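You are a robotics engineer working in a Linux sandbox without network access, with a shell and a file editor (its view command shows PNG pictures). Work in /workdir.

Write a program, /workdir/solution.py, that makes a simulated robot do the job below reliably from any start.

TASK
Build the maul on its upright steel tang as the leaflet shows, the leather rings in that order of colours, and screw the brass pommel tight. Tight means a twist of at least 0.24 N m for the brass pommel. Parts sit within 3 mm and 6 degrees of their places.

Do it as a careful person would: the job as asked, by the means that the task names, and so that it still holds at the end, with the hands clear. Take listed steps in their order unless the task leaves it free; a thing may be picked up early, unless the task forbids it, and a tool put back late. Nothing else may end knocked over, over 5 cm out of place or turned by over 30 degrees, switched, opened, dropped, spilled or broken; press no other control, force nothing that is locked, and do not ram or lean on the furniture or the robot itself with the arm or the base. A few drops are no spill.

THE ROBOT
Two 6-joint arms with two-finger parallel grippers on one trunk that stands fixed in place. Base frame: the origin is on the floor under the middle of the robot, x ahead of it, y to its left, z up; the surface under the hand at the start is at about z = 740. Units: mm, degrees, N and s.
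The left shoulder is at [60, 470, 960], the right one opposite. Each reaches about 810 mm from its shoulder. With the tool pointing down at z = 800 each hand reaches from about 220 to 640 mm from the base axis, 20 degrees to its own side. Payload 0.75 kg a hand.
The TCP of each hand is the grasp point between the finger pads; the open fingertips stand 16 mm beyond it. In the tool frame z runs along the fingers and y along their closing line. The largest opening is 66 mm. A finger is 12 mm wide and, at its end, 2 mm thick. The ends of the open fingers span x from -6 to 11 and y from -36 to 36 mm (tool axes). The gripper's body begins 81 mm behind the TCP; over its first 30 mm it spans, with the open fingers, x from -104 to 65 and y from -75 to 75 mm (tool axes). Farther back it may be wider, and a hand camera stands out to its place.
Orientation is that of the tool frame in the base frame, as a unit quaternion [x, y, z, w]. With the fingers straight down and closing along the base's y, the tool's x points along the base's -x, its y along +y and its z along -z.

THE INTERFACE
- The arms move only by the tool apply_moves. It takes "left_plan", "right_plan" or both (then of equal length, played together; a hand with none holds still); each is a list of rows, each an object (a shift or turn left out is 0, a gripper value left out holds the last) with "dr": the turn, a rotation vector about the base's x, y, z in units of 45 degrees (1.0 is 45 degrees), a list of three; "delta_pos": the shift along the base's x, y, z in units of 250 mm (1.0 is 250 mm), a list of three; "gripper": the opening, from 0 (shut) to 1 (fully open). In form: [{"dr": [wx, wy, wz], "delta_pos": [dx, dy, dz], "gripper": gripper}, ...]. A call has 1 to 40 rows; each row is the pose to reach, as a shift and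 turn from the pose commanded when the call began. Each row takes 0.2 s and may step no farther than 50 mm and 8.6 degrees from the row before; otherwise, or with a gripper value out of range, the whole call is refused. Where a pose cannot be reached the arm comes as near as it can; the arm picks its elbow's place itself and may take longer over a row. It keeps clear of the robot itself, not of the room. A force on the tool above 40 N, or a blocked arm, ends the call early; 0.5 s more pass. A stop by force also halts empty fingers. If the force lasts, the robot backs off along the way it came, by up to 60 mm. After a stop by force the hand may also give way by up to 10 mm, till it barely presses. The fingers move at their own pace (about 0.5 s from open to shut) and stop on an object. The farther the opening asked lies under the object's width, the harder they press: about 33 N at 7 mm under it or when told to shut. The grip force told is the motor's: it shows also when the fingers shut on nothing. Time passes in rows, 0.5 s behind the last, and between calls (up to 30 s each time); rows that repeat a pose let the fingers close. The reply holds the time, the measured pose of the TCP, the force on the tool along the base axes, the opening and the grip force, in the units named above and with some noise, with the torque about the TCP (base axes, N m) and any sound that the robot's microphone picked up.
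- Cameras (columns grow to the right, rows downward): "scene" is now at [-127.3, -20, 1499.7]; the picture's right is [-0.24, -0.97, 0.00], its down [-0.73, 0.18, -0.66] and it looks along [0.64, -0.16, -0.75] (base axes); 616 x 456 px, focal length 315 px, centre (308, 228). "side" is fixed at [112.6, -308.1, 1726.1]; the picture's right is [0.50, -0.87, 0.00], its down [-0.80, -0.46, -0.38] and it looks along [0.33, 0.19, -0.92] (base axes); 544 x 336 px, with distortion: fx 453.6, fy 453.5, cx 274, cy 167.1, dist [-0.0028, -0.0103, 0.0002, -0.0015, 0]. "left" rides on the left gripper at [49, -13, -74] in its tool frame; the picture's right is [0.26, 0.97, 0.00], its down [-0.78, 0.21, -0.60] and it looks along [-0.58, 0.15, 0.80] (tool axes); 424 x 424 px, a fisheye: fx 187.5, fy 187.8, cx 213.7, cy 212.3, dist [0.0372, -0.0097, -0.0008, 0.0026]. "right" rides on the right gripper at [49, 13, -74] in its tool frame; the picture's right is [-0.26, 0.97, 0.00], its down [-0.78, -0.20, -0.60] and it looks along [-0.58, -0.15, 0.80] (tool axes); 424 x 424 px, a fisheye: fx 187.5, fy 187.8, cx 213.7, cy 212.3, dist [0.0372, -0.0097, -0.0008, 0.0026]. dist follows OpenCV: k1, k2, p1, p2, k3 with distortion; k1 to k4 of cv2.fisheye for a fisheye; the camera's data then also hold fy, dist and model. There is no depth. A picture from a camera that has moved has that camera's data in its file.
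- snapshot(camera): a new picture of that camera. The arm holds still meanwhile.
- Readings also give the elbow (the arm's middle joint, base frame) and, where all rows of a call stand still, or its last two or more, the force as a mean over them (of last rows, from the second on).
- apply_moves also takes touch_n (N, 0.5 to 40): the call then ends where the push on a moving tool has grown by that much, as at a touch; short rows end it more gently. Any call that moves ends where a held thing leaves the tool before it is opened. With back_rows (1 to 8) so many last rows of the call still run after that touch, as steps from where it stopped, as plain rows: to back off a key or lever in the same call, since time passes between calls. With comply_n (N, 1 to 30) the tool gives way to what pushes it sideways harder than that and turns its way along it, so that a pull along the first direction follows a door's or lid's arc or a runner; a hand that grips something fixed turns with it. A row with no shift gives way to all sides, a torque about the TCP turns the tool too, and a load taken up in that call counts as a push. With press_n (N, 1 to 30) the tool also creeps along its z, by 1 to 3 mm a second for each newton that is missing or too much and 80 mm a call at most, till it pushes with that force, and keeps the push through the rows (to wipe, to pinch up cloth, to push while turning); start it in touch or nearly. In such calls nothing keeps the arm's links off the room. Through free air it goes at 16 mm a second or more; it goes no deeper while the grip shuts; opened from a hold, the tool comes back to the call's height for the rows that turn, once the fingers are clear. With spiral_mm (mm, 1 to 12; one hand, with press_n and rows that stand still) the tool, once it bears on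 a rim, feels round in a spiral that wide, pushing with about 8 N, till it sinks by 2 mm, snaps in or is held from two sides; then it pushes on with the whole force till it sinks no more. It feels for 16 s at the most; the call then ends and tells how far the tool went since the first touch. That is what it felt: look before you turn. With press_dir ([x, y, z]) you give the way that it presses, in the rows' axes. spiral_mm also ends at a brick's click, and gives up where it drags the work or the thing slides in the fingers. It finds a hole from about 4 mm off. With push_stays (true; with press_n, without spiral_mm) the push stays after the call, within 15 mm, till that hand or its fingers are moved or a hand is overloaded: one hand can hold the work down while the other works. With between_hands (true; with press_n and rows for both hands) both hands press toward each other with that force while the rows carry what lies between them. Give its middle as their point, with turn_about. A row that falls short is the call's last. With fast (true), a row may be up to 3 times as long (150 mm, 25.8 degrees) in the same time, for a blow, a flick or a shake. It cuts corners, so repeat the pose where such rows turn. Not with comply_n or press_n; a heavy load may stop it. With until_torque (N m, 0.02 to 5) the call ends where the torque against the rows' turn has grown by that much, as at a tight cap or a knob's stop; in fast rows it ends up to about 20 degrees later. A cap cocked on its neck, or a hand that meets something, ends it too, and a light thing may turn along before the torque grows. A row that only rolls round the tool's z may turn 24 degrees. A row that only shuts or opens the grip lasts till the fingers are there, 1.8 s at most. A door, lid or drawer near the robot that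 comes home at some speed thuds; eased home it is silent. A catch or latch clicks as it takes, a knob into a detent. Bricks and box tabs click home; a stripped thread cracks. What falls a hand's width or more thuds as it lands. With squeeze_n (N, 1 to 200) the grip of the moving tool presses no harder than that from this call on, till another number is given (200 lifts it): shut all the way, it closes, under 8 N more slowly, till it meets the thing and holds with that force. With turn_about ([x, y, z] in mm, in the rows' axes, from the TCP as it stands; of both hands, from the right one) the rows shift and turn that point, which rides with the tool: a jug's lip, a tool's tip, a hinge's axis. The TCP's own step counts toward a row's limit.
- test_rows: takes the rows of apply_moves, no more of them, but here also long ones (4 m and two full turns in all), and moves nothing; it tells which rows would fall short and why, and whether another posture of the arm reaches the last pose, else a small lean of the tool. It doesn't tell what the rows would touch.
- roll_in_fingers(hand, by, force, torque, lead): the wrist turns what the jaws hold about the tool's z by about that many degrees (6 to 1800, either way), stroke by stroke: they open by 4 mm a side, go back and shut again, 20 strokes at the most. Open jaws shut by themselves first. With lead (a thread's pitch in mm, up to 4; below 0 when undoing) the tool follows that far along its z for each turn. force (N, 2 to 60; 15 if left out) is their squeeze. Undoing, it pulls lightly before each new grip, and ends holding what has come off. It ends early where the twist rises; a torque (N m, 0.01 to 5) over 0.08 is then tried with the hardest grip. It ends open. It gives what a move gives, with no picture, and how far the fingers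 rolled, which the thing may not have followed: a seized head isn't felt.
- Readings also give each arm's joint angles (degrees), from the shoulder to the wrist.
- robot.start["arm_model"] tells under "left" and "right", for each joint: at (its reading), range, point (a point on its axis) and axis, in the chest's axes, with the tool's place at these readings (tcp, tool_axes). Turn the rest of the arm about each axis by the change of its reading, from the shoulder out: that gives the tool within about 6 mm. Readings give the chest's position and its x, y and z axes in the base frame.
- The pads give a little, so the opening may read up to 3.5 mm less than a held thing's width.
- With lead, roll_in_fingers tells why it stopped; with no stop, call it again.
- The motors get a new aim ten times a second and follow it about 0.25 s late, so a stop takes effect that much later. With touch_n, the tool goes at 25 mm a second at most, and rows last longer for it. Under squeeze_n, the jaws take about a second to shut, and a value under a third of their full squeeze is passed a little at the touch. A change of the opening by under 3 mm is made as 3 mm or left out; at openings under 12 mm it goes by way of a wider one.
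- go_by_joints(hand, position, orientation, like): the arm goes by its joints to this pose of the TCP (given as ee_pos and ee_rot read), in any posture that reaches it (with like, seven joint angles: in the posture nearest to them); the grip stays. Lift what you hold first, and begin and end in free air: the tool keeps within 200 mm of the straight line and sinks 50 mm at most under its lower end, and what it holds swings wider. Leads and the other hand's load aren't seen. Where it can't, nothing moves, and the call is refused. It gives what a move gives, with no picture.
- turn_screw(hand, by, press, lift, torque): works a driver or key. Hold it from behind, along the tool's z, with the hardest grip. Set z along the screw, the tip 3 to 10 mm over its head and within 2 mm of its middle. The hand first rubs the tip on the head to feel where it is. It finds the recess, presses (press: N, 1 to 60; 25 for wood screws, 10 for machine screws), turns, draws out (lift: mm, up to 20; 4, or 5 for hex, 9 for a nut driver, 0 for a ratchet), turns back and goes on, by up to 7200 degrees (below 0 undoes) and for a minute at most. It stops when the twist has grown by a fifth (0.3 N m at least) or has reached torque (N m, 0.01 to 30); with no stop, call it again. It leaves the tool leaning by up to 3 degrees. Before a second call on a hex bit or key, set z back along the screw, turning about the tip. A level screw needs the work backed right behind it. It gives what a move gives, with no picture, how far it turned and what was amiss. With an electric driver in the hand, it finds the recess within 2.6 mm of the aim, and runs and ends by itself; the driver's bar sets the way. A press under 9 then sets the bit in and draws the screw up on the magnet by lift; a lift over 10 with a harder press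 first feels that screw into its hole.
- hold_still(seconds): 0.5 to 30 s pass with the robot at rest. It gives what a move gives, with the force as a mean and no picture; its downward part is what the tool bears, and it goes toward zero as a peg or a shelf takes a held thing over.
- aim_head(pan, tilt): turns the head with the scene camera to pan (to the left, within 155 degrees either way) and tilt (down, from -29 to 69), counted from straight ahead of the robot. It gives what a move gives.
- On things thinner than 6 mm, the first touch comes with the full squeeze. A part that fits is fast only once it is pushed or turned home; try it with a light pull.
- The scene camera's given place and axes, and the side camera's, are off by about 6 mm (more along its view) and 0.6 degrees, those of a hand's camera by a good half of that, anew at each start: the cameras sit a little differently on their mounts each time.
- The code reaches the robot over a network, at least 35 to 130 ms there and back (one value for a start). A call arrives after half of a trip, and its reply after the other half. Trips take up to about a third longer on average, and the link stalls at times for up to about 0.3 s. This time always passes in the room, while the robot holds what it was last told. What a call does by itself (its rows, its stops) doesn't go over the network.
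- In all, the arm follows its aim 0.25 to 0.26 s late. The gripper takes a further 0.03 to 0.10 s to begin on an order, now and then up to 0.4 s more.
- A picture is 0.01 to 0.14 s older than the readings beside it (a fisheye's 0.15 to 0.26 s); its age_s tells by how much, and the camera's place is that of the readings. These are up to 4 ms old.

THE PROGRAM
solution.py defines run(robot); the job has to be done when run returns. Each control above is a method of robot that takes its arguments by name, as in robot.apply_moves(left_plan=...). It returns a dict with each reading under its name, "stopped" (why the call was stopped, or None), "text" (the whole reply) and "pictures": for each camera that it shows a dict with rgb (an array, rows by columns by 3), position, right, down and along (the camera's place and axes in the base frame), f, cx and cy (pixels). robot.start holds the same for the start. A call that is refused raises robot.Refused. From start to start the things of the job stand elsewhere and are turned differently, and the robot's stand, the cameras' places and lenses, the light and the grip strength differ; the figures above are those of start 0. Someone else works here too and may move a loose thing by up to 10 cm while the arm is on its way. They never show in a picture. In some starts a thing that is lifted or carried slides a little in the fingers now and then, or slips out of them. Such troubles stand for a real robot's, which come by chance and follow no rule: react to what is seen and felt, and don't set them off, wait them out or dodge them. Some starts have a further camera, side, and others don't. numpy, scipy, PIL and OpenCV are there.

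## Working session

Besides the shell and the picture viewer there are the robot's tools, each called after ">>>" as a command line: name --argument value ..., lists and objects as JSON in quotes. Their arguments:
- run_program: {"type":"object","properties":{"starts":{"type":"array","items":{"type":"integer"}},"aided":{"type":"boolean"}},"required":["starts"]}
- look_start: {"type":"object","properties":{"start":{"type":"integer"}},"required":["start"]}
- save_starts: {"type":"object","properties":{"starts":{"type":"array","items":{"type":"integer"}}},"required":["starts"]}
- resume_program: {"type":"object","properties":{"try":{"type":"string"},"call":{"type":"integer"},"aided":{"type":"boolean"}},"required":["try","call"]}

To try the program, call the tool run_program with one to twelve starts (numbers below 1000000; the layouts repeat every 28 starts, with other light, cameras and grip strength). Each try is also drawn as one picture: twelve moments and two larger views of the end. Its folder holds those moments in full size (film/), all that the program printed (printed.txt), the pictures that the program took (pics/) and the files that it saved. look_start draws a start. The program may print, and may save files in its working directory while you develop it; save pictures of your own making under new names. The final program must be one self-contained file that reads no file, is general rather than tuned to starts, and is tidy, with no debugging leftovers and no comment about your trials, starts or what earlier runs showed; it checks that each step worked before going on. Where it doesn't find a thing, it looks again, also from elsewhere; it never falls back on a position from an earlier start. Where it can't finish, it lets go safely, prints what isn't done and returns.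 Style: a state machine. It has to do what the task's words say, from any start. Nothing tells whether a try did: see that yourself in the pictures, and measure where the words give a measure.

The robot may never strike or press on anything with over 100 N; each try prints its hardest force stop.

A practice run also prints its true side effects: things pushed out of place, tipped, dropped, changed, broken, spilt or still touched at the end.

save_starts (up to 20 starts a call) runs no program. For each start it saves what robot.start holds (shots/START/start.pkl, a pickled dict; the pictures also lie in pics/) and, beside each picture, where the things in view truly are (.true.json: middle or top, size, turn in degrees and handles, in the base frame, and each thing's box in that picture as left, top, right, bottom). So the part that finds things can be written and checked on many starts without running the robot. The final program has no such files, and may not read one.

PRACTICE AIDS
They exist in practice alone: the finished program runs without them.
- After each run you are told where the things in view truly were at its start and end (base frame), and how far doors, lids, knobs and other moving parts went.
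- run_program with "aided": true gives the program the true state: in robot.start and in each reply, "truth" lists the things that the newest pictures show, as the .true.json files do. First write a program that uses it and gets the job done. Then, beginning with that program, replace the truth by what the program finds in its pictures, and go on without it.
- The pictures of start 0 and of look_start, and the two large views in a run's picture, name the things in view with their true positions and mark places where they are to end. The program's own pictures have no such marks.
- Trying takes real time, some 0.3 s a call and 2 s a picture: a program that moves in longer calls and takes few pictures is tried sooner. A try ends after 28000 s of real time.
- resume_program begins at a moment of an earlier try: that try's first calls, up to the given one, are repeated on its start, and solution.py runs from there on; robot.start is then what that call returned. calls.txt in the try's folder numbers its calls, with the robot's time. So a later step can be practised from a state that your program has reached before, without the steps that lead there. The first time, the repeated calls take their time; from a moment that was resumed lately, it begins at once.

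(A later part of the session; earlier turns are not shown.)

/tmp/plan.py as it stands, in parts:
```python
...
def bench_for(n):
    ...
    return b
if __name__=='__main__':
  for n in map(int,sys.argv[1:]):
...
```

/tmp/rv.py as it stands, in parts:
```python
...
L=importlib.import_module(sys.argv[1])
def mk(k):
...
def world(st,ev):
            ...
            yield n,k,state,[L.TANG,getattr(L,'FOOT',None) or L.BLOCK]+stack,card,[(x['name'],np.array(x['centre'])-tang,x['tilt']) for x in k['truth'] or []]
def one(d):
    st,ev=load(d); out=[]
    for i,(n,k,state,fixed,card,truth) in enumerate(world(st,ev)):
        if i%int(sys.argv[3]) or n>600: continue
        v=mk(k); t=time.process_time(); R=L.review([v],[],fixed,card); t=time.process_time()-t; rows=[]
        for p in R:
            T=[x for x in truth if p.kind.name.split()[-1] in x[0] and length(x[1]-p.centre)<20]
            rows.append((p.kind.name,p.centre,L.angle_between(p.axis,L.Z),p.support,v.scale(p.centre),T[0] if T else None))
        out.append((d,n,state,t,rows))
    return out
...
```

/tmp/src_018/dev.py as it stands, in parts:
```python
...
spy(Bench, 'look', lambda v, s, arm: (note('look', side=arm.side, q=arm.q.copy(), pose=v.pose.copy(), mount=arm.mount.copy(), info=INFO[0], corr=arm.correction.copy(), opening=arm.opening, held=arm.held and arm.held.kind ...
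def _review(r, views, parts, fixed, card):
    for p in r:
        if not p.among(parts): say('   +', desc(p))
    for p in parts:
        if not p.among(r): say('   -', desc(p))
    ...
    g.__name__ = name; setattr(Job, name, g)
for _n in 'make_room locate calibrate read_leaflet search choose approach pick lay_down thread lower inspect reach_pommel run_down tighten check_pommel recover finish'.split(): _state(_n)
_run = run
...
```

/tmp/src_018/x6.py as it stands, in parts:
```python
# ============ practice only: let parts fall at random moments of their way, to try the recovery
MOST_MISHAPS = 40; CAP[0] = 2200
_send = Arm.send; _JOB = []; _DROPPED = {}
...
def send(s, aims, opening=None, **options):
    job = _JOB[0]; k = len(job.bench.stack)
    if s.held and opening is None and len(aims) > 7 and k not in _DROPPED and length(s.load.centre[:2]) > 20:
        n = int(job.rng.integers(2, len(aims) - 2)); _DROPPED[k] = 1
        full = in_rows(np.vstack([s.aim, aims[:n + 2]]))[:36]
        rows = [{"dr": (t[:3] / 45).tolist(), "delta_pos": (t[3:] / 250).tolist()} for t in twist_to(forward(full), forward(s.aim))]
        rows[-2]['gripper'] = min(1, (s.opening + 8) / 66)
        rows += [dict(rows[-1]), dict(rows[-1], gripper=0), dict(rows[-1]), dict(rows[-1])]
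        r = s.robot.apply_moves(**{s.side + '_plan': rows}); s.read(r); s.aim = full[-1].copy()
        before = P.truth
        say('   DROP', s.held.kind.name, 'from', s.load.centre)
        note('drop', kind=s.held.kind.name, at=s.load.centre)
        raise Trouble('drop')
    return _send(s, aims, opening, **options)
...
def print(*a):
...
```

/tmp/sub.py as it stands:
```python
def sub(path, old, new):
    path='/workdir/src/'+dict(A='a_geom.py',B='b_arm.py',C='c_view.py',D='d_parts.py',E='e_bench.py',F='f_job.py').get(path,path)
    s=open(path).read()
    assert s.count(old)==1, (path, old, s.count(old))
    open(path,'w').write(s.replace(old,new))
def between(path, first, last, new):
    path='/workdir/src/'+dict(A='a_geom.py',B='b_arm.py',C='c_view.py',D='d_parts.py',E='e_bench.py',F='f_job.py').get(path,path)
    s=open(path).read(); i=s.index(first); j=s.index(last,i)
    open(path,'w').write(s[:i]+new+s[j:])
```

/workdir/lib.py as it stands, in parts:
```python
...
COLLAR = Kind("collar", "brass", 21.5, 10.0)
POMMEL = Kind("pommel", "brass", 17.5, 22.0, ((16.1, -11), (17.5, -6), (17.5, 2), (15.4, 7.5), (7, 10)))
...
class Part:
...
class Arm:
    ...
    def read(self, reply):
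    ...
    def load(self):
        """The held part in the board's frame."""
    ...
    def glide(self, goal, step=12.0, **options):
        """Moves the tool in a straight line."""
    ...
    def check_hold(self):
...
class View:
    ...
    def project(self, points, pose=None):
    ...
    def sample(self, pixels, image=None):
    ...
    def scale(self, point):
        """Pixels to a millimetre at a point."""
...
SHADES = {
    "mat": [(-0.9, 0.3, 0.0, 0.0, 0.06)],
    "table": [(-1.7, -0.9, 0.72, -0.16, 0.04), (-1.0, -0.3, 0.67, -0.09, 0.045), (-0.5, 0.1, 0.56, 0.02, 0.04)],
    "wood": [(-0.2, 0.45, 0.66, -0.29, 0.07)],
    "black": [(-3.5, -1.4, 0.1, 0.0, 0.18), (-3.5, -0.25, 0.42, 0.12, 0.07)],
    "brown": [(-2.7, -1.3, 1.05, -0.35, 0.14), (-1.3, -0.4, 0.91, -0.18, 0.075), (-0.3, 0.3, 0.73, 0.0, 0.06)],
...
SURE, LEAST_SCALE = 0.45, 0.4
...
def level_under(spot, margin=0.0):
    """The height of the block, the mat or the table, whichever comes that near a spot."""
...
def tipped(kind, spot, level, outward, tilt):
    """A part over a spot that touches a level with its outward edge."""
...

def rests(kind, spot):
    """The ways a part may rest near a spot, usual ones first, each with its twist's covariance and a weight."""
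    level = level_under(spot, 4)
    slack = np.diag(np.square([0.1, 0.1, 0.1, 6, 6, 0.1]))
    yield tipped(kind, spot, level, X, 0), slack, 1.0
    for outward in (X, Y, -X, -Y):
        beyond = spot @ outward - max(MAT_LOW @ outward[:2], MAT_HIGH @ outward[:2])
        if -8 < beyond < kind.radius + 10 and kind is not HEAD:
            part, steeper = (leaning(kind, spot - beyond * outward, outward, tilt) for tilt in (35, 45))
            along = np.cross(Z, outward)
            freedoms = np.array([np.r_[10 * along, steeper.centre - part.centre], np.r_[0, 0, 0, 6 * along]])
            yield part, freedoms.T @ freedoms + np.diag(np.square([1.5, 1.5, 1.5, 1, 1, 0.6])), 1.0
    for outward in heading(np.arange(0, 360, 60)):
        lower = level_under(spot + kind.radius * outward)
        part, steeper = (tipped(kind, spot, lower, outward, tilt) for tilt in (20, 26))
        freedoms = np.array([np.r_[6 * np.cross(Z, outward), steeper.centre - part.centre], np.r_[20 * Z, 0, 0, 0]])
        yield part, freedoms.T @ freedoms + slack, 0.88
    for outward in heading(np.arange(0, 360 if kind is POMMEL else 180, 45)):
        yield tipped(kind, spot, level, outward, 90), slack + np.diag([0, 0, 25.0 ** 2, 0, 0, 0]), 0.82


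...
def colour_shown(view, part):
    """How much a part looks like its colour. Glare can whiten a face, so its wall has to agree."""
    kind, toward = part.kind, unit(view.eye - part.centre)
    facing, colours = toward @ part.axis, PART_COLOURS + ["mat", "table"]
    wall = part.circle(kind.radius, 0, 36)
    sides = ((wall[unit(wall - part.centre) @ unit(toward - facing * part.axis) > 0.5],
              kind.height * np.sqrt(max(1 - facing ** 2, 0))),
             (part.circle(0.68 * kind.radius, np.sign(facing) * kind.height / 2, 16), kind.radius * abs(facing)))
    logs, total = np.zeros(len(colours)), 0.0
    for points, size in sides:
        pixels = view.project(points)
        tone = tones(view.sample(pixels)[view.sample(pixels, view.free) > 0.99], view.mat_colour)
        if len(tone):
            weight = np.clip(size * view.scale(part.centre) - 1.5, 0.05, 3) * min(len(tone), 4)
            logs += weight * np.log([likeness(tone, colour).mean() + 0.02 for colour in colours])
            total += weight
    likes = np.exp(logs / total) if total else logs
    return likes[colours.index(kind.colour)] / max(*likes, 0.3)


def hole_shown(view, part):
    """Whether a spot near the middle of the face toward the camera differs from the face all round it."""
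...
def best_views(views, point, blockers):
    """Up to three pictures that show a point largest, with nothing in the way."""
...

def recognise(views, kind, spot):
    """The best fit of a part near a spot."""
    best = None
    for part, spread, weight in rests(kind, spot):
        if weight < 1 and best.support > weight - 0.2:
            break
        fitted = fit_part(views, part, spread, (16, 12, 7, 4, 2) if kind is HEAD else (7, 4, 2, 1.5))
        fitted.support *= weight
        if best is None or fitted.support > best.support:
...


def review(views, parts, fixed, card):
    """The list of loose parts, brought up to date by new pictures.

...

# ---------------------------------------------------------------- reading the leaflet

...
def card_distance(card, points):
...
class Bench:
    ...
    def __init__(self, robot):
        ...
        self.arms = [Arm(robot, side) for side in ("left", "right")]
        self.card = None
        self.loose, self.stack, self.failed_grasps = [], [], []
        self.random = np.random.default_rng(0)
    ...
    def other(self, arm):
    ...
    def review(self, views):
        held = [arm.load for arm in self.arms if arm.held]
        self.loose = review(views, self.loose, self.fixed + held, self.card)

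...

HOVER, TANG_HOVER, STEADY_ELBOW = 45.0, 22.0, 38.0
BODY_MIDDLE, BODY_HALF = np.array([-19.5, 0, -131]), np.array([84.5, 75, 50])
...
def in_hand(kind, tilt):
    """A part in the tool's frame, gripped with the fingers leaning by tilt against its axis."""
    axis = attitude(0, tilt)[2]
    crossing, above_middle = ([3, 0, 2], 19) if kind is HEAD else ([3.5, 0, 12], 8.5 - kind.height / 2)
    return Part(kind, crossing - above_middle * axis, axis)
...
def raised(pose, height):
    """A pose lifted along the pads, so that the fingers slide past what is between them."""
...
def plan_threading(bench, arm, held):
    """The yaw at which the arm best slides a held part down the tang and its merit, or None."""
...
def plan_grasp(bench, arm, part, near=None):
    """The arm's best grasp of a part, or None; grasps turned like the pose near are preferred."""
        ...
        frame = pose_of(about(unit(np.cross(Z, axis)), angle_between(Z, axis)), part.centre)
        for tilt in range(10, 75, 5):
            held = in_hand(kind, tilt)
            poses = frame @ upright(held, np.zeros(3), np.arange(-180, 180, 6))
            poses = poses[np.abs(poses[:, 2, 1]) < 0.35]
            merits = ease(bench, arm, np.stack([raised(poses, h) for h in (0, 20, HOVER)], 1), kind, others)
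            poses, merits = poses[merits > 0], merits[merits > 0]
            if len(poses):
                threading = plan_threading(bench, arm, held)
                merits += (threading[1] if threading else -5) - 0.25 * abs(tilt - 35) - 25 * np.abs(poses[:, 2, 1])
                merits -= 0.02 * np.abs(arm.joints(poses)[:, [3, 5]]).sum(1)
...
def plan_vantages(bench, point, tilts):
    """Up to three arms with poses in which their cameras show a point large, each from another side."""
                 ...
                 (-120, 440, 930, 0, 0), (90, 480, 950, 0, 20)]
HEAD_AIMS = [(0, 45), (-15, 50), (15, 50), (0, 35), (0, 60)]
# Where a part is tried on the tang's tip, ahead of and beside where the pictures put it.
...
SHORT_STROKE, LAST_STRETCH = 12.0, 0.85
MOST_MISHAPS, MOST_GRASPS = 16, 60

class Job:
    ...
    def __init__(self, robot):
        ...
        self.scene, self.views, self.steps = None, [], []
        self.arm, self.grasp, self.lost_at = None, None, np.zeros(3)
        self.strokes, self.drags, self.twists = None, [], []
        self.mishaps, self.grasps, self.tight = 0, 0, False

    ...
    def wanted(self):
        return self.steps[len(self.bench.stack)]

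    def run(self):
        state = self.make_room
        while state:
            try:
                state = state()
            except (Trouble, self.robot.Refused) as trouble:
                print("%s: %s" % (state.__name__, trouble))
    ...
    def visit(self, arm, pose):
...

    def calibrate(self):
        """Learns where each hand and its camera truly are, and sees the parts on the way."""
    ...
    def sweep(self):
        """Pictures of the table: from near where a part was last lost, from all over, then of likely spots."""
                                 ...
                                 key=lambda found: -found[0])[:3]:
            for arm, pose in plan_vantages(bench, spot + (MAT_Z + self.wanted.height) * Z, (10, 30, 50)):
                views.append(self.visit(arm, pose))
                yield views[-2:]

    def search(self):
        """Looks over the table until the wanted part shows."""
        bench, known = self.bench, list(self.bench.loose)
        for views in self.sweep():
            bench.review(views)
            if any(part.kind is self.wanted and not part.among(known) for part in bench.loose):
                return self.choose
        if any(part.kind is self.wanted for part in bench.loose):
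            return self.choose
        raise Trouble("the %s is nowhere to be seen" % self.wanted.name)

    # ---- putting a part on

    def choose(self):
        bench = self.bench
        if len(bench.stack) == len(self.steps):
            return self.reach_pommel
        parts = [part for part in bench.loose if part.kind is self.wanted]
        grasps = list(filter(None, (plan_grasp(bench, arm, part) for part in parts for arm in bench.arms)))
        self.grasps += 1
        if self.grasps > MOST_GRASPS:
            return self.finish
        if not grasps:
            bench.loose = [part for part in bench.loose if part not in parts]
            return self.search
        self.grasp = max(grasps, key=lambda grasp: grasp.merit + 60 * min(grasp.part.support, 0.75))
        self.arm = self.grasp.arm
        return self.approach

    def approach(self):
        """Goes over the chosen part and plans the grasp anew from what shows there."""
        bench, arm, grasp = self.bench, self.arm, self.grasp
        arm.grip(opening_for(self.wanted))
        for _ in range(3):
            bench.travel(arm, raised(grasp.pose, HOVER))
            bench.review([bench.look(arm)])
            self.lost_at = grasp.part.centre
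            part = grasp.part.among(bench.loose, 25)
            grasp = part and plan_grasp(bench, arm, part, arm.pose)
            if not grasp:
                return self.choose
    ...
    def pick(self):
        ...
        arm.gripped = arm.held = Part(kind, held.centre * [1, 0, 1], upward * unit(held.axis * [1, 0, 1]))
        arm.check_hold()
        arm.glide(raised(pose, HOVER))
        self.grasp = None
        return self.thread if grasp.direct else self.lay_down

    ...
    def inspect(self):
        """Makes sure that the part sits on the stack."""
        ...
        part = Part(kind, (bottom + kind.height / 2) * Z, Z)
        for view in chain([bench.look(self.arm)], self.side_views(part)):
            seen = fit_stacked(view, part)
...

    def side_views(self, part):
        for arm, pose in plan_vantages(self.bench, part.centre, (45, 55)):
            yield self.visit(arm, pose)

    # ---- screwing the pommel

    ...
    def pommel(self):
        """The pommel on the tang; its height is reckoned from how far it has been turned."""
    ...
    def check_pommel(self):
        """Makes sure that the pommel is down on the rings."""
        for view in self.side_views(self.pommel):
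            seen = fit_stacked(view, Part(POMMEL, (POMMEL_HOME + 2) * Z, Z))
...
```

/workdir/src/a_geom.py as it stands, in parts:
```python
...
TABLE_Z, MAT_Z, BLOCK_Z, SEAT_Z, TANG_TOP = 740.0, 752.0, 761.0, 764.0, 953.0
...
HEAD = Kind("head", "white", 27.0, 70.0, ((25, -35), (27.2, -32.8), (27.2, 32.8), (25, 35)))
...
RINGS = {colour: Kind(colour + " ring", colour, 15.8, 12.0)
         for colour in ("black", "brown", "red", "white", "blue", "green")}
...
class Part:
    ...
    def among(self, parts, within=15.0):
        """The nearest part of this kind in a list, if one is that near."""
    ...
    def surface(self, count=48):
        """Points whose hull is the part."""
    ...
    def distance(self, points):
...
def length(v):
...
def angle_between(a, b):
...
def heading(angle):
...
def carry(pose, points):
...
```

```bash
cd /workdir; export OMP_NUM_THREADS=1 OPENBLAS_NUM_THREADS=1
cat > /tmp/ph.py <<'E'
import pickle,sys,numpy as np,collections
np.set_printoptions(precision=0,suppress=True,linewidth=200)
O=pickle.load(open(sys.argv[1],'rb')); R=[(o[0],o[1])+r for o in O for r in o[4]]; ph=[r for r in R if r[7] is None]
G=collections.defaultdict(list)
for r in ph: G[(r[2],'block' if abs(r[3][:2]).max()<60 else 'mat' if -190<r[3][0]<120 and abs(r[3][1])<370 else 'table','flat' if r[4]<5 else 'prop' if r[4]<60 else 'lying')].append(r)
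for k,v in sorted(G.items(),key=lambda kv:-len(kv[1]))[:14]: print(k,len(v),'support max %.2f'%max(r[5] for r in v),'scale %.1f-%.1f'%(min(r[6] for r in v),max(r[6] for r in v)),[(r[0][-2:],r[1],r[3].astype(int).tolist()) for r in v[:3]])
E
python3 /tmp/ph.py /tmp/rv_lib_old_018.pkl; echo; python3 /tmp/ph.py /tmp/rv_lib_018.pkl
```

```text
('head', 'table', 'lying') 4 support max 0.49 scale 0.5-1.1 [('32', 318, [-241, -136, 767]), ('47', 123, [-238, 50, 766]), ('50', 185, [122, 104, 779])]
('head', 'table', 'flat') 4 support max 0.56 scale 0.4-1.0 [('38', 104, [-221, -164, 774]), ('39', 161, [-221, -75, 775]), ('45', 113, [-223, -36, 775])]
('pommel', 'mat', 'flat') 2 support max 0.74 scale 0.4-0.4 [('29', 20, [40, -181, 762]), ('47', 25, [74, -349, 763])]
('pommel', 'mat', 'lying') 2 support max 0.63 scale 0.4-0.5 [('32', 25, [78, -323, 769]), ('45', 290, [81, -11, 769])]
('collar', 'table', 'flat') 2 support max 0.66 scale 0.5-0.6 [('39', 161, [142, -46, 745]), ('45', 266, [136, -25, 744])]
('collar', 'mat', 'flat') 1 support max 0.57 scale 0.7-0.7 [('32', 92, [52, -108, 756])]
('white ring', 'table', 'lying') 1 support max 0.48 scale 0.6-0.6 [('32', 289, [-201, 49, 755])]
('green ring', 'mat', 'lying') 1 support max 0.60 scale 0.4-0.4 [('38', 104, [-25, 105, 767])]
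('black ring', 'table', 'flat') 1 support max 0.46 scale 0.9-0.9 [('38', 237, [-243, 248, 745])]
('pommel', 'table', 'prop') 1 support max 0.58 scale 0.5-0.5 [('39', 161, [129, -58, 757])]
('black ring', 'table', 'lying') 1 support max 0.47 scale 0.7-0.7 [('47', 95, [-215, -86, 755])]
('black ring', 'mat', 'flat') 1 support max 0.98 scale 1.5-1.5 [('50', 257, [-21, 266, 757])]
('pommel', 'table', 'flat') 1 support max 0.58 scale 0.5-0.5 [('51', 38, [134, -146, 751])]

('collar', 'block', 'prop') 30 support max 0.58 scale 0.5-1.4 [('29', 16, [-48, 31, 772]), ('29', 33, [27, -26, 767]), ('29', 66, [24, -53, 771])]
('pommel', 'mat', 'prop') 29 support max 0.77 scale 0.4-1.8 [('29', 20, [40, -179, 768]), ('29', 29, [31, -189, 768]), ('29', 33, [35, -187, 768])]
('pommel', 'block', 'prop') 27 support max 0.54 scale 0.4-1.1 [('29', 12, [-32, 35, 768]), ('29', 25, [23, -32, 768]), ('29', 25, [-32, -32, 768])]
('pommel', 'block', 'lying') 27 support max 0.61 scale 0.5-1.3 [('29', 311, [-27, -30, 778]), ('29', 316, [-24, -26, 778]), ('30', 25, [-39, -34, 778])]
('head', 'table', 'prop') 13 support max 0.65 scale 0.5-1.5 [('29', 89, [-232, -280, 785]), ('30', 87, [135, -103, 783]), ('32', 92, [-236, -227, 783])]
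('pommel', 'block', 'flat') 8 support max 0.55 scale 0.4-0.9 [('29', 12, [22, 37, 771]), ('30', 183, [-47, 25, 771]), ('45', 25, [21, -30, 771])]
('collar', 'block', 'lying') 7 support max 0.54 scale 0.5-1.8 [('29', 25, [-31, -41, 782]), ('38', 33, [-25, -39, 782]), ('39', 16, [38, -37, 782])]
('collar', 'table', 'prop') 5 support max 0.78 scale 0.5-0.8 [('30', 87, [124, -168, 748]), ('39', 90, [120, -36, 751]), ('39', 161, [138, -50, 751])]
('head', 'table', 'lying') 4 support max 0.49 scale 0.5-1.1 [('32', 318, [-241, -136, 767]), ('47', 123, [-238, 50, 766]), ('50', 185, [122, 104, 779])]
('head', 'table', 'flat') 4 support max 0.56 scale 0.4-1.0 [('38', 104, [-221, -164, 774]), ('39', 161, [-221, -75, 775]), ('45', 113, [-223, -36, 775])]
('collar', 'mat', 'prop') 3 support max 0.77 scale 0.5-0.7 [('29', 33, [86, -75, 763]), ('30', 39, [23, 60, 775]), ('50', 33, [79, -132, 762])]
('collar', 'block', 'flat') 3 support max 0.66 scale 0.6-0.8 [('30', 39, [23, 18, 765]), ('38', 181, [-22, -44, 765]), ('39', 161, [16, -46, 765])]
('brown ring', 'table', 'prop') 2 support max 0.53 scale 0.5-1.7 [('32', 188, [-209, 215, 757]), ('38', 237, [-269, 31, 752])]
('white ring', 'table', 'prop') 1 support max 0.55 scale 0.7-0.7 [('29', 235, [-236, -397, 750])]
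```

```bash
cd /workdir; export OMP_NUM_THREADS=1 OPENBLAS_NUM_THREADS=1
PYTHONPATH=/tmp python3 - <<'E'
from sub import *
sub('D','PART_COLOURS + ["mat", "table"]','list(SHADES)')
sub('D','''def rests(kind, spot):
''','''def rests(kind, spot, fallen):
''')
sub('D','''    """The ways a part may rest near a spot, usual ones first, each with its twist's covariance and a weight."""
    level = level_under(spot, 4)
''','''    """The ways a part may rest near a spot, usual ones first, each with its twist's covariance and a weight.

    Only one that has fallen may be propped on something.
    """
    level = level_under(spot, 4)
''')
sub('D','for outward in heading(np.arange(0, 360, 60)):','for outward in heading(np.arange(0, 360, 60)) if fallen else ():')
sub('D','def recognise(views, kind, spot):','def recognise(views, kind, spot, fallen):')
sub('D','in rests(kind, spot):','in rests(kind, spot, fallen):')
between('D','def review(','# ---------------------------------------------------------------- reading','''def review(views, parts, fixed, card, missing):
    """The list of loose parts, brought up to date by new pictures; the missing kind may have fallen anywhere.

    A known part that fits them only fairly has to hold its place against the new finds.
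    """
    def showing(point, others):
        return best_views(views, point, fixed + [p for p in others if p.kind is HEAD])

    kept, doubtful = [], []
    for part in parts:
        shown = showing(part.centre, [other for other in parts if other is not part])
        if not shown or shown[0].scale(part.centre) < 0.6:
            kept.append(part)
            continue
        seen = recognise(shown, part.kind, part.centre, part.kind is missing)
        if seen.support > 0.78:
            kept.append(seen)
        elif seen.support > min(0.3, 0.75 * part.support):
            doubtful.append(seen if seen.support > SURE else replace(part, support=seen.support))
    for spot_some in (spot_head, spot_small_parts):
        fits = [part for part in doubtful if (part.kind is HEAD) == (spot_some is spot_head)]
        spots = [(value, spot, kind) for value, spot, kind in spot_some(views, fixed + kept)
                 if kind is missing or level_under(spot, 5) < BLOCK_Z]
        for _, spot, kind in sorted(spots, key=lambda found: -found[0])[:45]:
            spot = spot + (max(level_under(spot), MAT_Z) + kind.height / 2) * Z
            shown = showing(spot, kept)
            if shown and card_distance(card, spot) > 0 and all(other.distance(spot) > 8 for other in fixed + kept):
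                fit = recognise(shown, kind, spot, kind is missing)
                if kind in RINGS.values() and not any(hole_shown(view, fit) for view in shown):
                    fit.support *= 0.55
                if fit.support > SURE and card_distance(card, fit.surface()).min() > -3:
                    fits.append(fit)
        for part in sorted(fits, key=lambda fit: -fit.support):
            if all(other.distance(part.centre) > 4 for other in fixed + kept):
                kept.append(part)
    return kept


''')
sub('E','self.fixed + held, self.card)','self.fixed + held, self.card, self.missing)')
sub('E','        self.card = None\n','        self.card = self.missing = None\n')
s=open('/tmp/rv.py').read()
s=s.replace("R=L.review([v],[],fixed,card);","R=L.review([v],[],fixed,card,*EXTRA);").replace("def one(d):","EXTRA=[eval(a,vars(L)) for a in sys.argv[4:]]\ndef one(d):")
open('/tmp/rv.py','w').write(s)
sub('dev.py','def _review(r, views, parts, fixed, card):','def _review(r, views, parts, fixed, card, missing):')
E
sh build.sh dev.py
python3 /tmp/rv.py lib '018*' 2 None;  python3 /tmp/ph.py /tmp/rv_lib_018.pkl | cut -c1-150 | head -8; python3 /tmp/rv.py lib '018*' 2 COLLAR;  python3 /tmp/ph.py /tmp/rv_lib_018.pkl | cut -c1-150| head -5;  python3 /tmp/rv.py lib '018*' 2 'RINGS["brown"]';  python3 /tmp/ph.py /tmp/rv_lib_018.pkl | cut -c1-150| grep brown
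```

```text
reviews 190 cpu 0.78 found 590 phantoms 21 on block 0 wrong tilt 1 of them near 0
('head', 'table', 'lying') 4 support max 0.49 scale 0.5-1.1 [('32', 318, [-241, -136, 767]), ('47', 123, [-238, 50, 766]), ('50', 185, [122, 104, 779]
('head', 'table', 'flat') 4 support max 0.56 scale 0.4-1.0 [('38', 104, [-221, -164, 774]), ('39', 161, [-221, -75, 775]), ('45', 113, [-223, -36, 775
('pommel', 'mat', 'flat') 2 support max 0.74 scale 0.4-0.4 [('29', 20, [40, -181, 762]), ('47', 25, [74, -349, 763])]
('collar', 'table', 'flat') 2 support max 0.66 scale 0.5-0.6 [('39', 161, [142, -46, 745]), ('45', 266, [136, -25, 744])]
('pommel', 'mat', 'lying') 1 support max 0.63 scale 0.4-0.4 [('32', 25, [78, -323, 769])]
('collar', 'mat', 'flat') 1 support max 0.57 scale 0.7-0.7 [('32', 92, [52, -108, 756])]
('white ring', 'table', 'lying') 1 support max 0.48 scale 0.6-0.6 [('32', 289, [-201, 49, 755])]
('green ring', 'mat', 'lying') 1 support max 0.60 scale 0.4-0.4 [('38', 104, [-25, 105, 767])]
reviews 190 cpu 0.94 found 588 phantoms 49 on block 19 wrong tilt 1 of them near 0
('collar', 'block', 'prop') 15 support max 0.58 scale 0.4-1.2 [('30', 12, [24, 35, 765]), ('30', 16, [24, 27, 763]), ('30', 16, [-46, 33, 771])]
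('collar', 'mat', 'prop') 6 support max 0.77 scale 0.4-0.7 [('29', 33, [86, -75, 763]), ('30', 39, [23, 60, 775]), ('30', 39, [91, -143, 764])]
('collar', 'table', 'prop') 5 support max 0.78 scale 0.5-0.8 [('30', 87, [124, -168, 749]), ('39', 90, [120, -36, 751]), ('39', 161, [138, -50, 751])]
('head', 'table', 'lying') 4 support max 0.49 scale 0.5-1.1 [('32', 318, [-241, -136, 767]), ('47', 123, [-238, 50, 766]), ('50', 185, [122, 104, 779]
('head', 'table', 'flat') 4 support max 0.56 scale 0.4-1.0 [('38', 104, [-221, -164, 774]), ('39', 161, [-221, -75, 775]), ('45', 113, [-223, -36, 775
reviews 190 cpu 1.06 found 590 phantoms 23 on block 0 wrong tilt 1 of them near 0
('brown ring', 'table', 'prop') 2 support max 0.53 scale 0.5-1.7 [('32', 188, [-209, 215, 757]), ('38', 237, [-269, 31, 752])]
```

```bash
cd /workdir; export OMP_NUM_THREADS=1 OPENBLAS_NUM_THREADS=1
cat > /tmp/tp.py <<'E'
import sys; sys.argv=[0,'lib']+sys.argv[1:]
from rv import *
np.set_printoptions(precision=0,suppress=True,linewidth=200)
K={k.name:k for k in [L.HEAD,L.COLLAR,L.POMMEL,*L.RINGS.values()]}
for run,kind,a,b,c in eval(sys.argv[2]):
    st,ev=load(run); c=np.array(c,float); seen=set(); print(run,kind,c)
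    for n,k,state,fixed,card,truth in world(st,ev):
        if not a<=n<=b: continue
        v=mk(k); key=tuple((v.eye/15).round())
        if key in seen or v.sample(v.project(c[None]),v.free)[0]<.9 or v.scale(c)<.45 or len(seen)>6: continue
        seen.add(key); R=L.review([v],[],fixed,card,K[kind]); R=[p for p in R if length(p.centre-c)<22]
        print('   ',n,'scale %.1f'%v.scale(c),*['%s s%.2f tilt %d err %s'%(p.kind.name,p.support,L.angle_between(p.axis,L.Z),p.centre-c) for p in R])
E
cd /tmp; python3 tp.py "[('019_start13','collar',86,92,[43,-59,762]),('019_start0','collar',97,140,[-47,-107,764]),('019_start19','black ring',121,205,[8,-51,765]),('019_start2','brown ring',424,432,[7,-58,763]),('019_start8','collar',109,118,[11,-64,762])]"
```

```text
019_start13 collar [ 43. -59. 762.]
    88 scale 0.7 collar s0.72 tilt 0 err [ 3.  5. -5.]
    90 scale 0.7 collar s0.69 tilt 0 err [ 3.  5. -5.] pommel s0.55 tilt 89 err [-4. -5.  8.]
019_start0 collar [ -47. -107.  764.]
    99 scale 0.7 collar s0.76 tilt 0 err [ 5. -0. -7.]
    102 scale 1.6 collar s0.87 tilt 19 err [ 0.  0. -0.]
    104 scale 0.5 collar s0.91 tilt 0 err [ 2.  3. -7.]
    107 scale 1.6 collar s0.87 tilt 19 err [ 0.  1. -0.]
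    114 scale 0.5 collar s0.90 tilt 0 err [ 2.  2. -7.]
    129 scale 0.5 collar s0.93 tilt 0 err [ 2.  2. -7.]
019_start19 black ring [  8. -51. 765.]
    124 scale 0.5 black ring s0.95 tilt 0 err [ 4.  1. -7.]
    126 scale 0.6 black ring s0.86 tilt 24 err [ 0. -0. -1.]
    128 scale 0.7 black ring s0.79 tilt 21 err [ 1.  0. -2.]
    130 scale 0.5 black ring s0.68 tilt 0 err [ 9.  2. -7.]
    134 scale 0.5 black ring s0.74 tilt 20 err [ 0.  0. -2.]
    145 scale 0.5 black ring s0.74 tilt 24 err [-0. -1. -1.]
    149 scale 0.5
019_start2 brown ring [  7. -58. 763.]
    427 scale 0.7 brown ring s0.70 tilt 17 err [ 0.  1. -1.]
    430 scale 1.6 brown ring s0.77 tilt 15 err [-0.  1. -1.]
    432 scale 1.9 brown ring s0.72 tilt 18 err [-0.  0. -0.]
019_start8 collar [ 11. -64. 762.]
    112 scale 0.7 collar s0.80 tilt 0 err [ 2.  5. -5.] pommel s0.46 tilt 89 err [-3. -3.  8.]
    115 scale 1.6 collar s0.80 tilt 11 err [ 1.  2. -1.] pommel s0.48 tilt 90 err [ -3. -12.   8.]
    117 scale 1.9 collar s0.75 tilt 11 err [ 0.  2. -1.]
```

```bash
cd /workdir; export OMP_NUM_THREADS=1 OPENBLAS_NUM_THREADS=1
cat > /tmp/cov.py <<'E'
import sys,inspect; sys.path[:0]=['/workdir','/tmp']
from plan import *
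import lib
def variant(top,slope,cross,mid=19):
    s=inspect.getsource(lib.in_hand).replace('([3, 0, 2], 19)','([3, 0, 2], 19) if kind is HEAD and tilt <= 70 else ([3, 0, %d], %d)'%(cross,mid)); exec(s,vars(lib))
    s=SRC.replace('range(10, 75, 5)','range(10, %d, 5)'%top).replace('< 0.35','< %f'%slope); exec(s,vars(lib))
SRC=inspect.getsource(lib.plan_grasp); IH=lib.in_hand
def run(a):
    lib.in_hand=IH
    if a: variant(*a)
    rng=np.random.default_rng(0); res={}
    for n in (0,2,5,8,10,13,18,24):
        b=bench_for(n); b.loose=[]
        for kind in (HEAD,COLLAR,RINGS['red'],POMMEL):
            b.stack=[] if kind is HEAD else [Part(HEAD,799*Z,Z)]
            for k in range(25 if kind is HEAD else 10):
                while True:
                    s=np.r_[rng.uniform(-200,150),rng.uniform(-300,300),0]
                    if abs(s[:2]).max()>45+kind.radius+(15 if kind is HEAD else 0) and not 120<s[0]<120+kind.radius and not -190-kind.radius<s[0]<-190: break
                p=tipped(kind,s,level_under(s),heading(rng.uniform(0,360)),90)
                g=[g for g in (lib.plan_grasp(b,a_,p) for a_ in b.arms) if g]
                res.setdefault(kind.name,[]).append((bool(g),any(x.direct for x in g),s[0]>30))
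    return a,{k:'%.2f/%.2f far %.2f'%(*np.mean(v,0)[:2],np.mean([x[0] for x in v if x[2]])) for k,v in res.items()}
if __name__=='__main__':
    from multiprocessing import Pool
    with Pool(2,maxtasksperchild=1) as P:
        for r in P.imap(run,eval(sys.argv[1]),1): print(r,flush=True)
E
cd /tmp; python3 cov.py "[None,(75,.8,2),(95,.35,2),(95,.8,2),(95,.8,11),(95,.9,13,0)]"
```

```text
(None, {'head': '0.88/0.81 far 0.69', 'collar': '0.88/0.88 far 0.70', 'red ring': '0.84/0.84 far 0.55', 'pommel': '0.78/0.75 far 0.43'})
((75, 0.8, 2), {'head': '0.93/0.87 far 0.79', 'collar': '0.91/0.90 far 0.77', 'red ring': '0.85/0.85 far 0.59', 'pommel': '0.81/0.80 far 0.57'})
((95, 0.35, 2), {'head': '0.90/0.83 far 0.73', 'collar': '0.89/0.89 far 0.73', 'red ring': '0.84/0.84 far 0.55', 'pommel': '0.89/0.86 far 0.70'})
((95, 0.8, 2), {'head': '0.94/0.89 far 0.84', 'collar': '0.91/0.90 far 0.77', 'red ring': '0.85/0.85 far 0.59', 'pommel': '0.90/0.88 far 0.74'})
((95, 0.8, 11), {'head': '0.96/0.92 far 0.89', 'collar': '0.91/0.90 far 0.77', 'red ring': '0.85/0.85 far 0.59', 'pommel': '0.90/0.88 far 0.74'})
((95, 0.9, 13, 0), {'head': '0.96/0.87 far 0.90', 'collar': '0.91/0.90 far 0.77', 'red ring': '0.85/0.85 far 0.59', 'pommel': '0.90/0.88 far 0.74'})
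```

```bash
cd /workdir; export OMP_NUM_THREADS=1 OPENBLAS_NUM_THREADS=1
PYTHONPATH=/tmp python3 - <<'E'
from sub import *
sub('E','''        for tilt in range(10, 75, 5):
            held = in_hand(kind, tilt)
''','''        for tilt in range(10, STEEPEST + 1 if axis[2] > 0.5 else 91, 5):
            held = in_hand(kind, tilt)
''')
sub('E','poses[np.abs(poses[:, 2, 1]) < 0.35]','poses[np.abs(poses[:, 2, 1]) < 0.8]')
sub('E','''            if len(poses):
                threading = plan_threading(bench, arm, held)
''','''            threading = len(poses) and plan_threading(bench, arm, held)
            if threading or len(poses) and tilt <= STEEPEST:
''')
sub('E','HOVER, TANG_HOVER, STEADY_ELBOW = 45.0, 22.0, 38.0','''HOVER, TANG_HOVER = 45.0, 22.0
# The fingers' greatest tilt against a part that is to be set down, and the least bend of a steady elbow.
STEEPEST, STEADY_ELBOW = 70, 38.0''')
between('F','    def search(self):','    def approach(self):','''    def search(self):
        """Looks over the table until the wanted part shows; after a false find, it goes on from there."""
        bench, known = self.bench, list(self.bench.loose)
        bench.missing, self.sweeping = self.wanted, self.sweeping or self.sweep()
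        for views in self.sweeping:
            bench.review(views)
            if any(not part.among(known) for part in self.candidates):
                return self.choose
        self.sweeping = None
        if self.candidates:
            return self.choose
        print("The %s is nowhere to be seen." % self.wanted.name)
        self.vain_sweeps += 1
        return self.search if self.vain_sweeps < MOST_SWEEPS else self.finish

    def examine(self):
        """Looks closely at a part that offers no grasp, and forgets it unless that helps."""
        bench, part = self.bench, self.candidates[0]
        bench.missing = self.wanted
        for view in self.close_views(part.centre):
            bench.review([view])
            if self.grasps_on_offer() or not part.among(bench.loose, 25):
                return self.choose
        bench.loose.remove(part.among(bench.loose, 25))
        return self.choose

    # ---- putting a part on

    def grasps_on_offer(self):
        bench = self.bench
        return list(filter(None, (plan_grasp(bench, arm, part) for part in self.candidates for arm in bench.arms)))

    def choose(self):
        if len(self.bench.stack) == len(self.steps):
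            return self.reach_pommel
        self.choices += 1
        if self.choices > MOST_CHOICES:
            return self.finish
        grasps = self.grasps_on_offer()
        if not grasps:
            return self.examine if self.candidates else self.search
        self.grasp = max(grasps, key=lambda grasp: grasp.merit + 60 * min(grasp.part.support, 0.75))
        self.arm = self.grasp.arm
        return self.approach

''')
sub('F','''            for arm, pose in plan_vantages(bench, spot + (MAT_Z + self.wanted.height) * Z, (10, 30, 50)):
                views.append(self.visit(arm, pose))
                yield views[-2:]
''','''            for view in self.close_views(spot + (MAT_Z + self.wanted.height) * Z):
                views.append(view)
                yield views[-2:]
''')
sub('F','''    def side_views(self, part):
        for arm, pose in plan_vantages(self.bench, part.centre, (45, 55)):
            yield self.visit(arm, pose)

''','')
sub('F','''    def calibrate(self):''','''    def close_views(self, point, tilts=(10, 30, 50)):
        for arm, pose in plan_vantages(self.bench, point, tilts):
            yield self.visit(arm, pose)

    def calibrate(self):''')
sub('F','self.side_views(part)','self.close_views(part.centre, FROM_THE_SIDE)')
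sub('F','self.side_views(self.pommel)','self.close_views(self.pommel.centre, FROM_THE_SIDE)')
sub('F','HEAD_AIMS = ','FROM_THE_SIDE = (45, 55)\nHEAD_AIMS = ')
sub('F','MOST_MISHAPS, MOST_GRASPS = 16, 60','MOST_MISHAPS, MOST_CHOICES, MOST_SWEEPS = 16, 80, 3')
sub('F','''        self.arm, self.grasp, self.lost_at = None, None, np.zeros(3)
''','''        self.arm, self.grasp = None, None
        self.lost_at, self.sweeping = np.zeros(3), None
''')
sub('F','self.mishaps, self.grasps, self.tight = 0, 0, False','self.mishaps, self.choices, self.vain_sweeps, self.tight = 0, 0, 0, False')
sub('F','''        return self.steps[len(self.bench.stack)]
''','''        return self.steps[len(self.bench.stack)]

    @property
    def candidates(self):
        return [part for part in self.bench.loose if part.kind is self.wanted]
''')
sub('F','''        arm.check_hold()
        arm.glide(raised(pose, HOVER))
''','''        arm.check_hold()
        bench.missing = self.sweeping = None
        arm.glide(raised(pose, HOVER))
''')
sub('F','except (Trouble, self.robot.Refused) as trouble:','except (Trouble, ValueError, self.robot.Refused) as trouble:')
sub('dev.py','read_leaflet search choose','read_leaflet search examine choose')
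sub('x6.py',"MOST_MISHAPS = 40;","MOST_MISHAPS = 40; MOST_SWEEPS = 1;")
sub('x6.py',"        n = int(job.rng.integers(2, len(aims) - 2)); _DROPPED[k] = 1\n","""        far = length(carry(s.model.pose(aims), s.held.centre)[:, :2]) > 40
        if far[2:-2].sum() == 0: return _send(s, aims, opening, **options)
        n = int(job.rng.choice(np.flatnonzero(far[2:-2])[-(6 if k < 2 else 99):]) + 1); _DROPPED[k] = 1
""")
E
sh build.sh dev.py; python3 fake.py 2 | tail -2;  (python3 /tmp/plan.py $(seq 0 13) > /tmp/q1.txt 2>&1 &  python3 /tmp/plan.py $(seq 14 27) > /tmp/q2.txt 2>&1; wait); cat /tmp/p1.txt /tmp/p2.txt | sed 's/ cpu.*//' > /tmp/pa; cat /tmp/q1.txt /tmp/q2.txt | sed 's/ cpu.*//' > /tmp/qa; diff /tmp/pa /tmp/qa; sh build.sh dev.py x6.py
```

```text
Done: the maul is built and its pommel is tight.
calls 447 time 783 cpu 20
```

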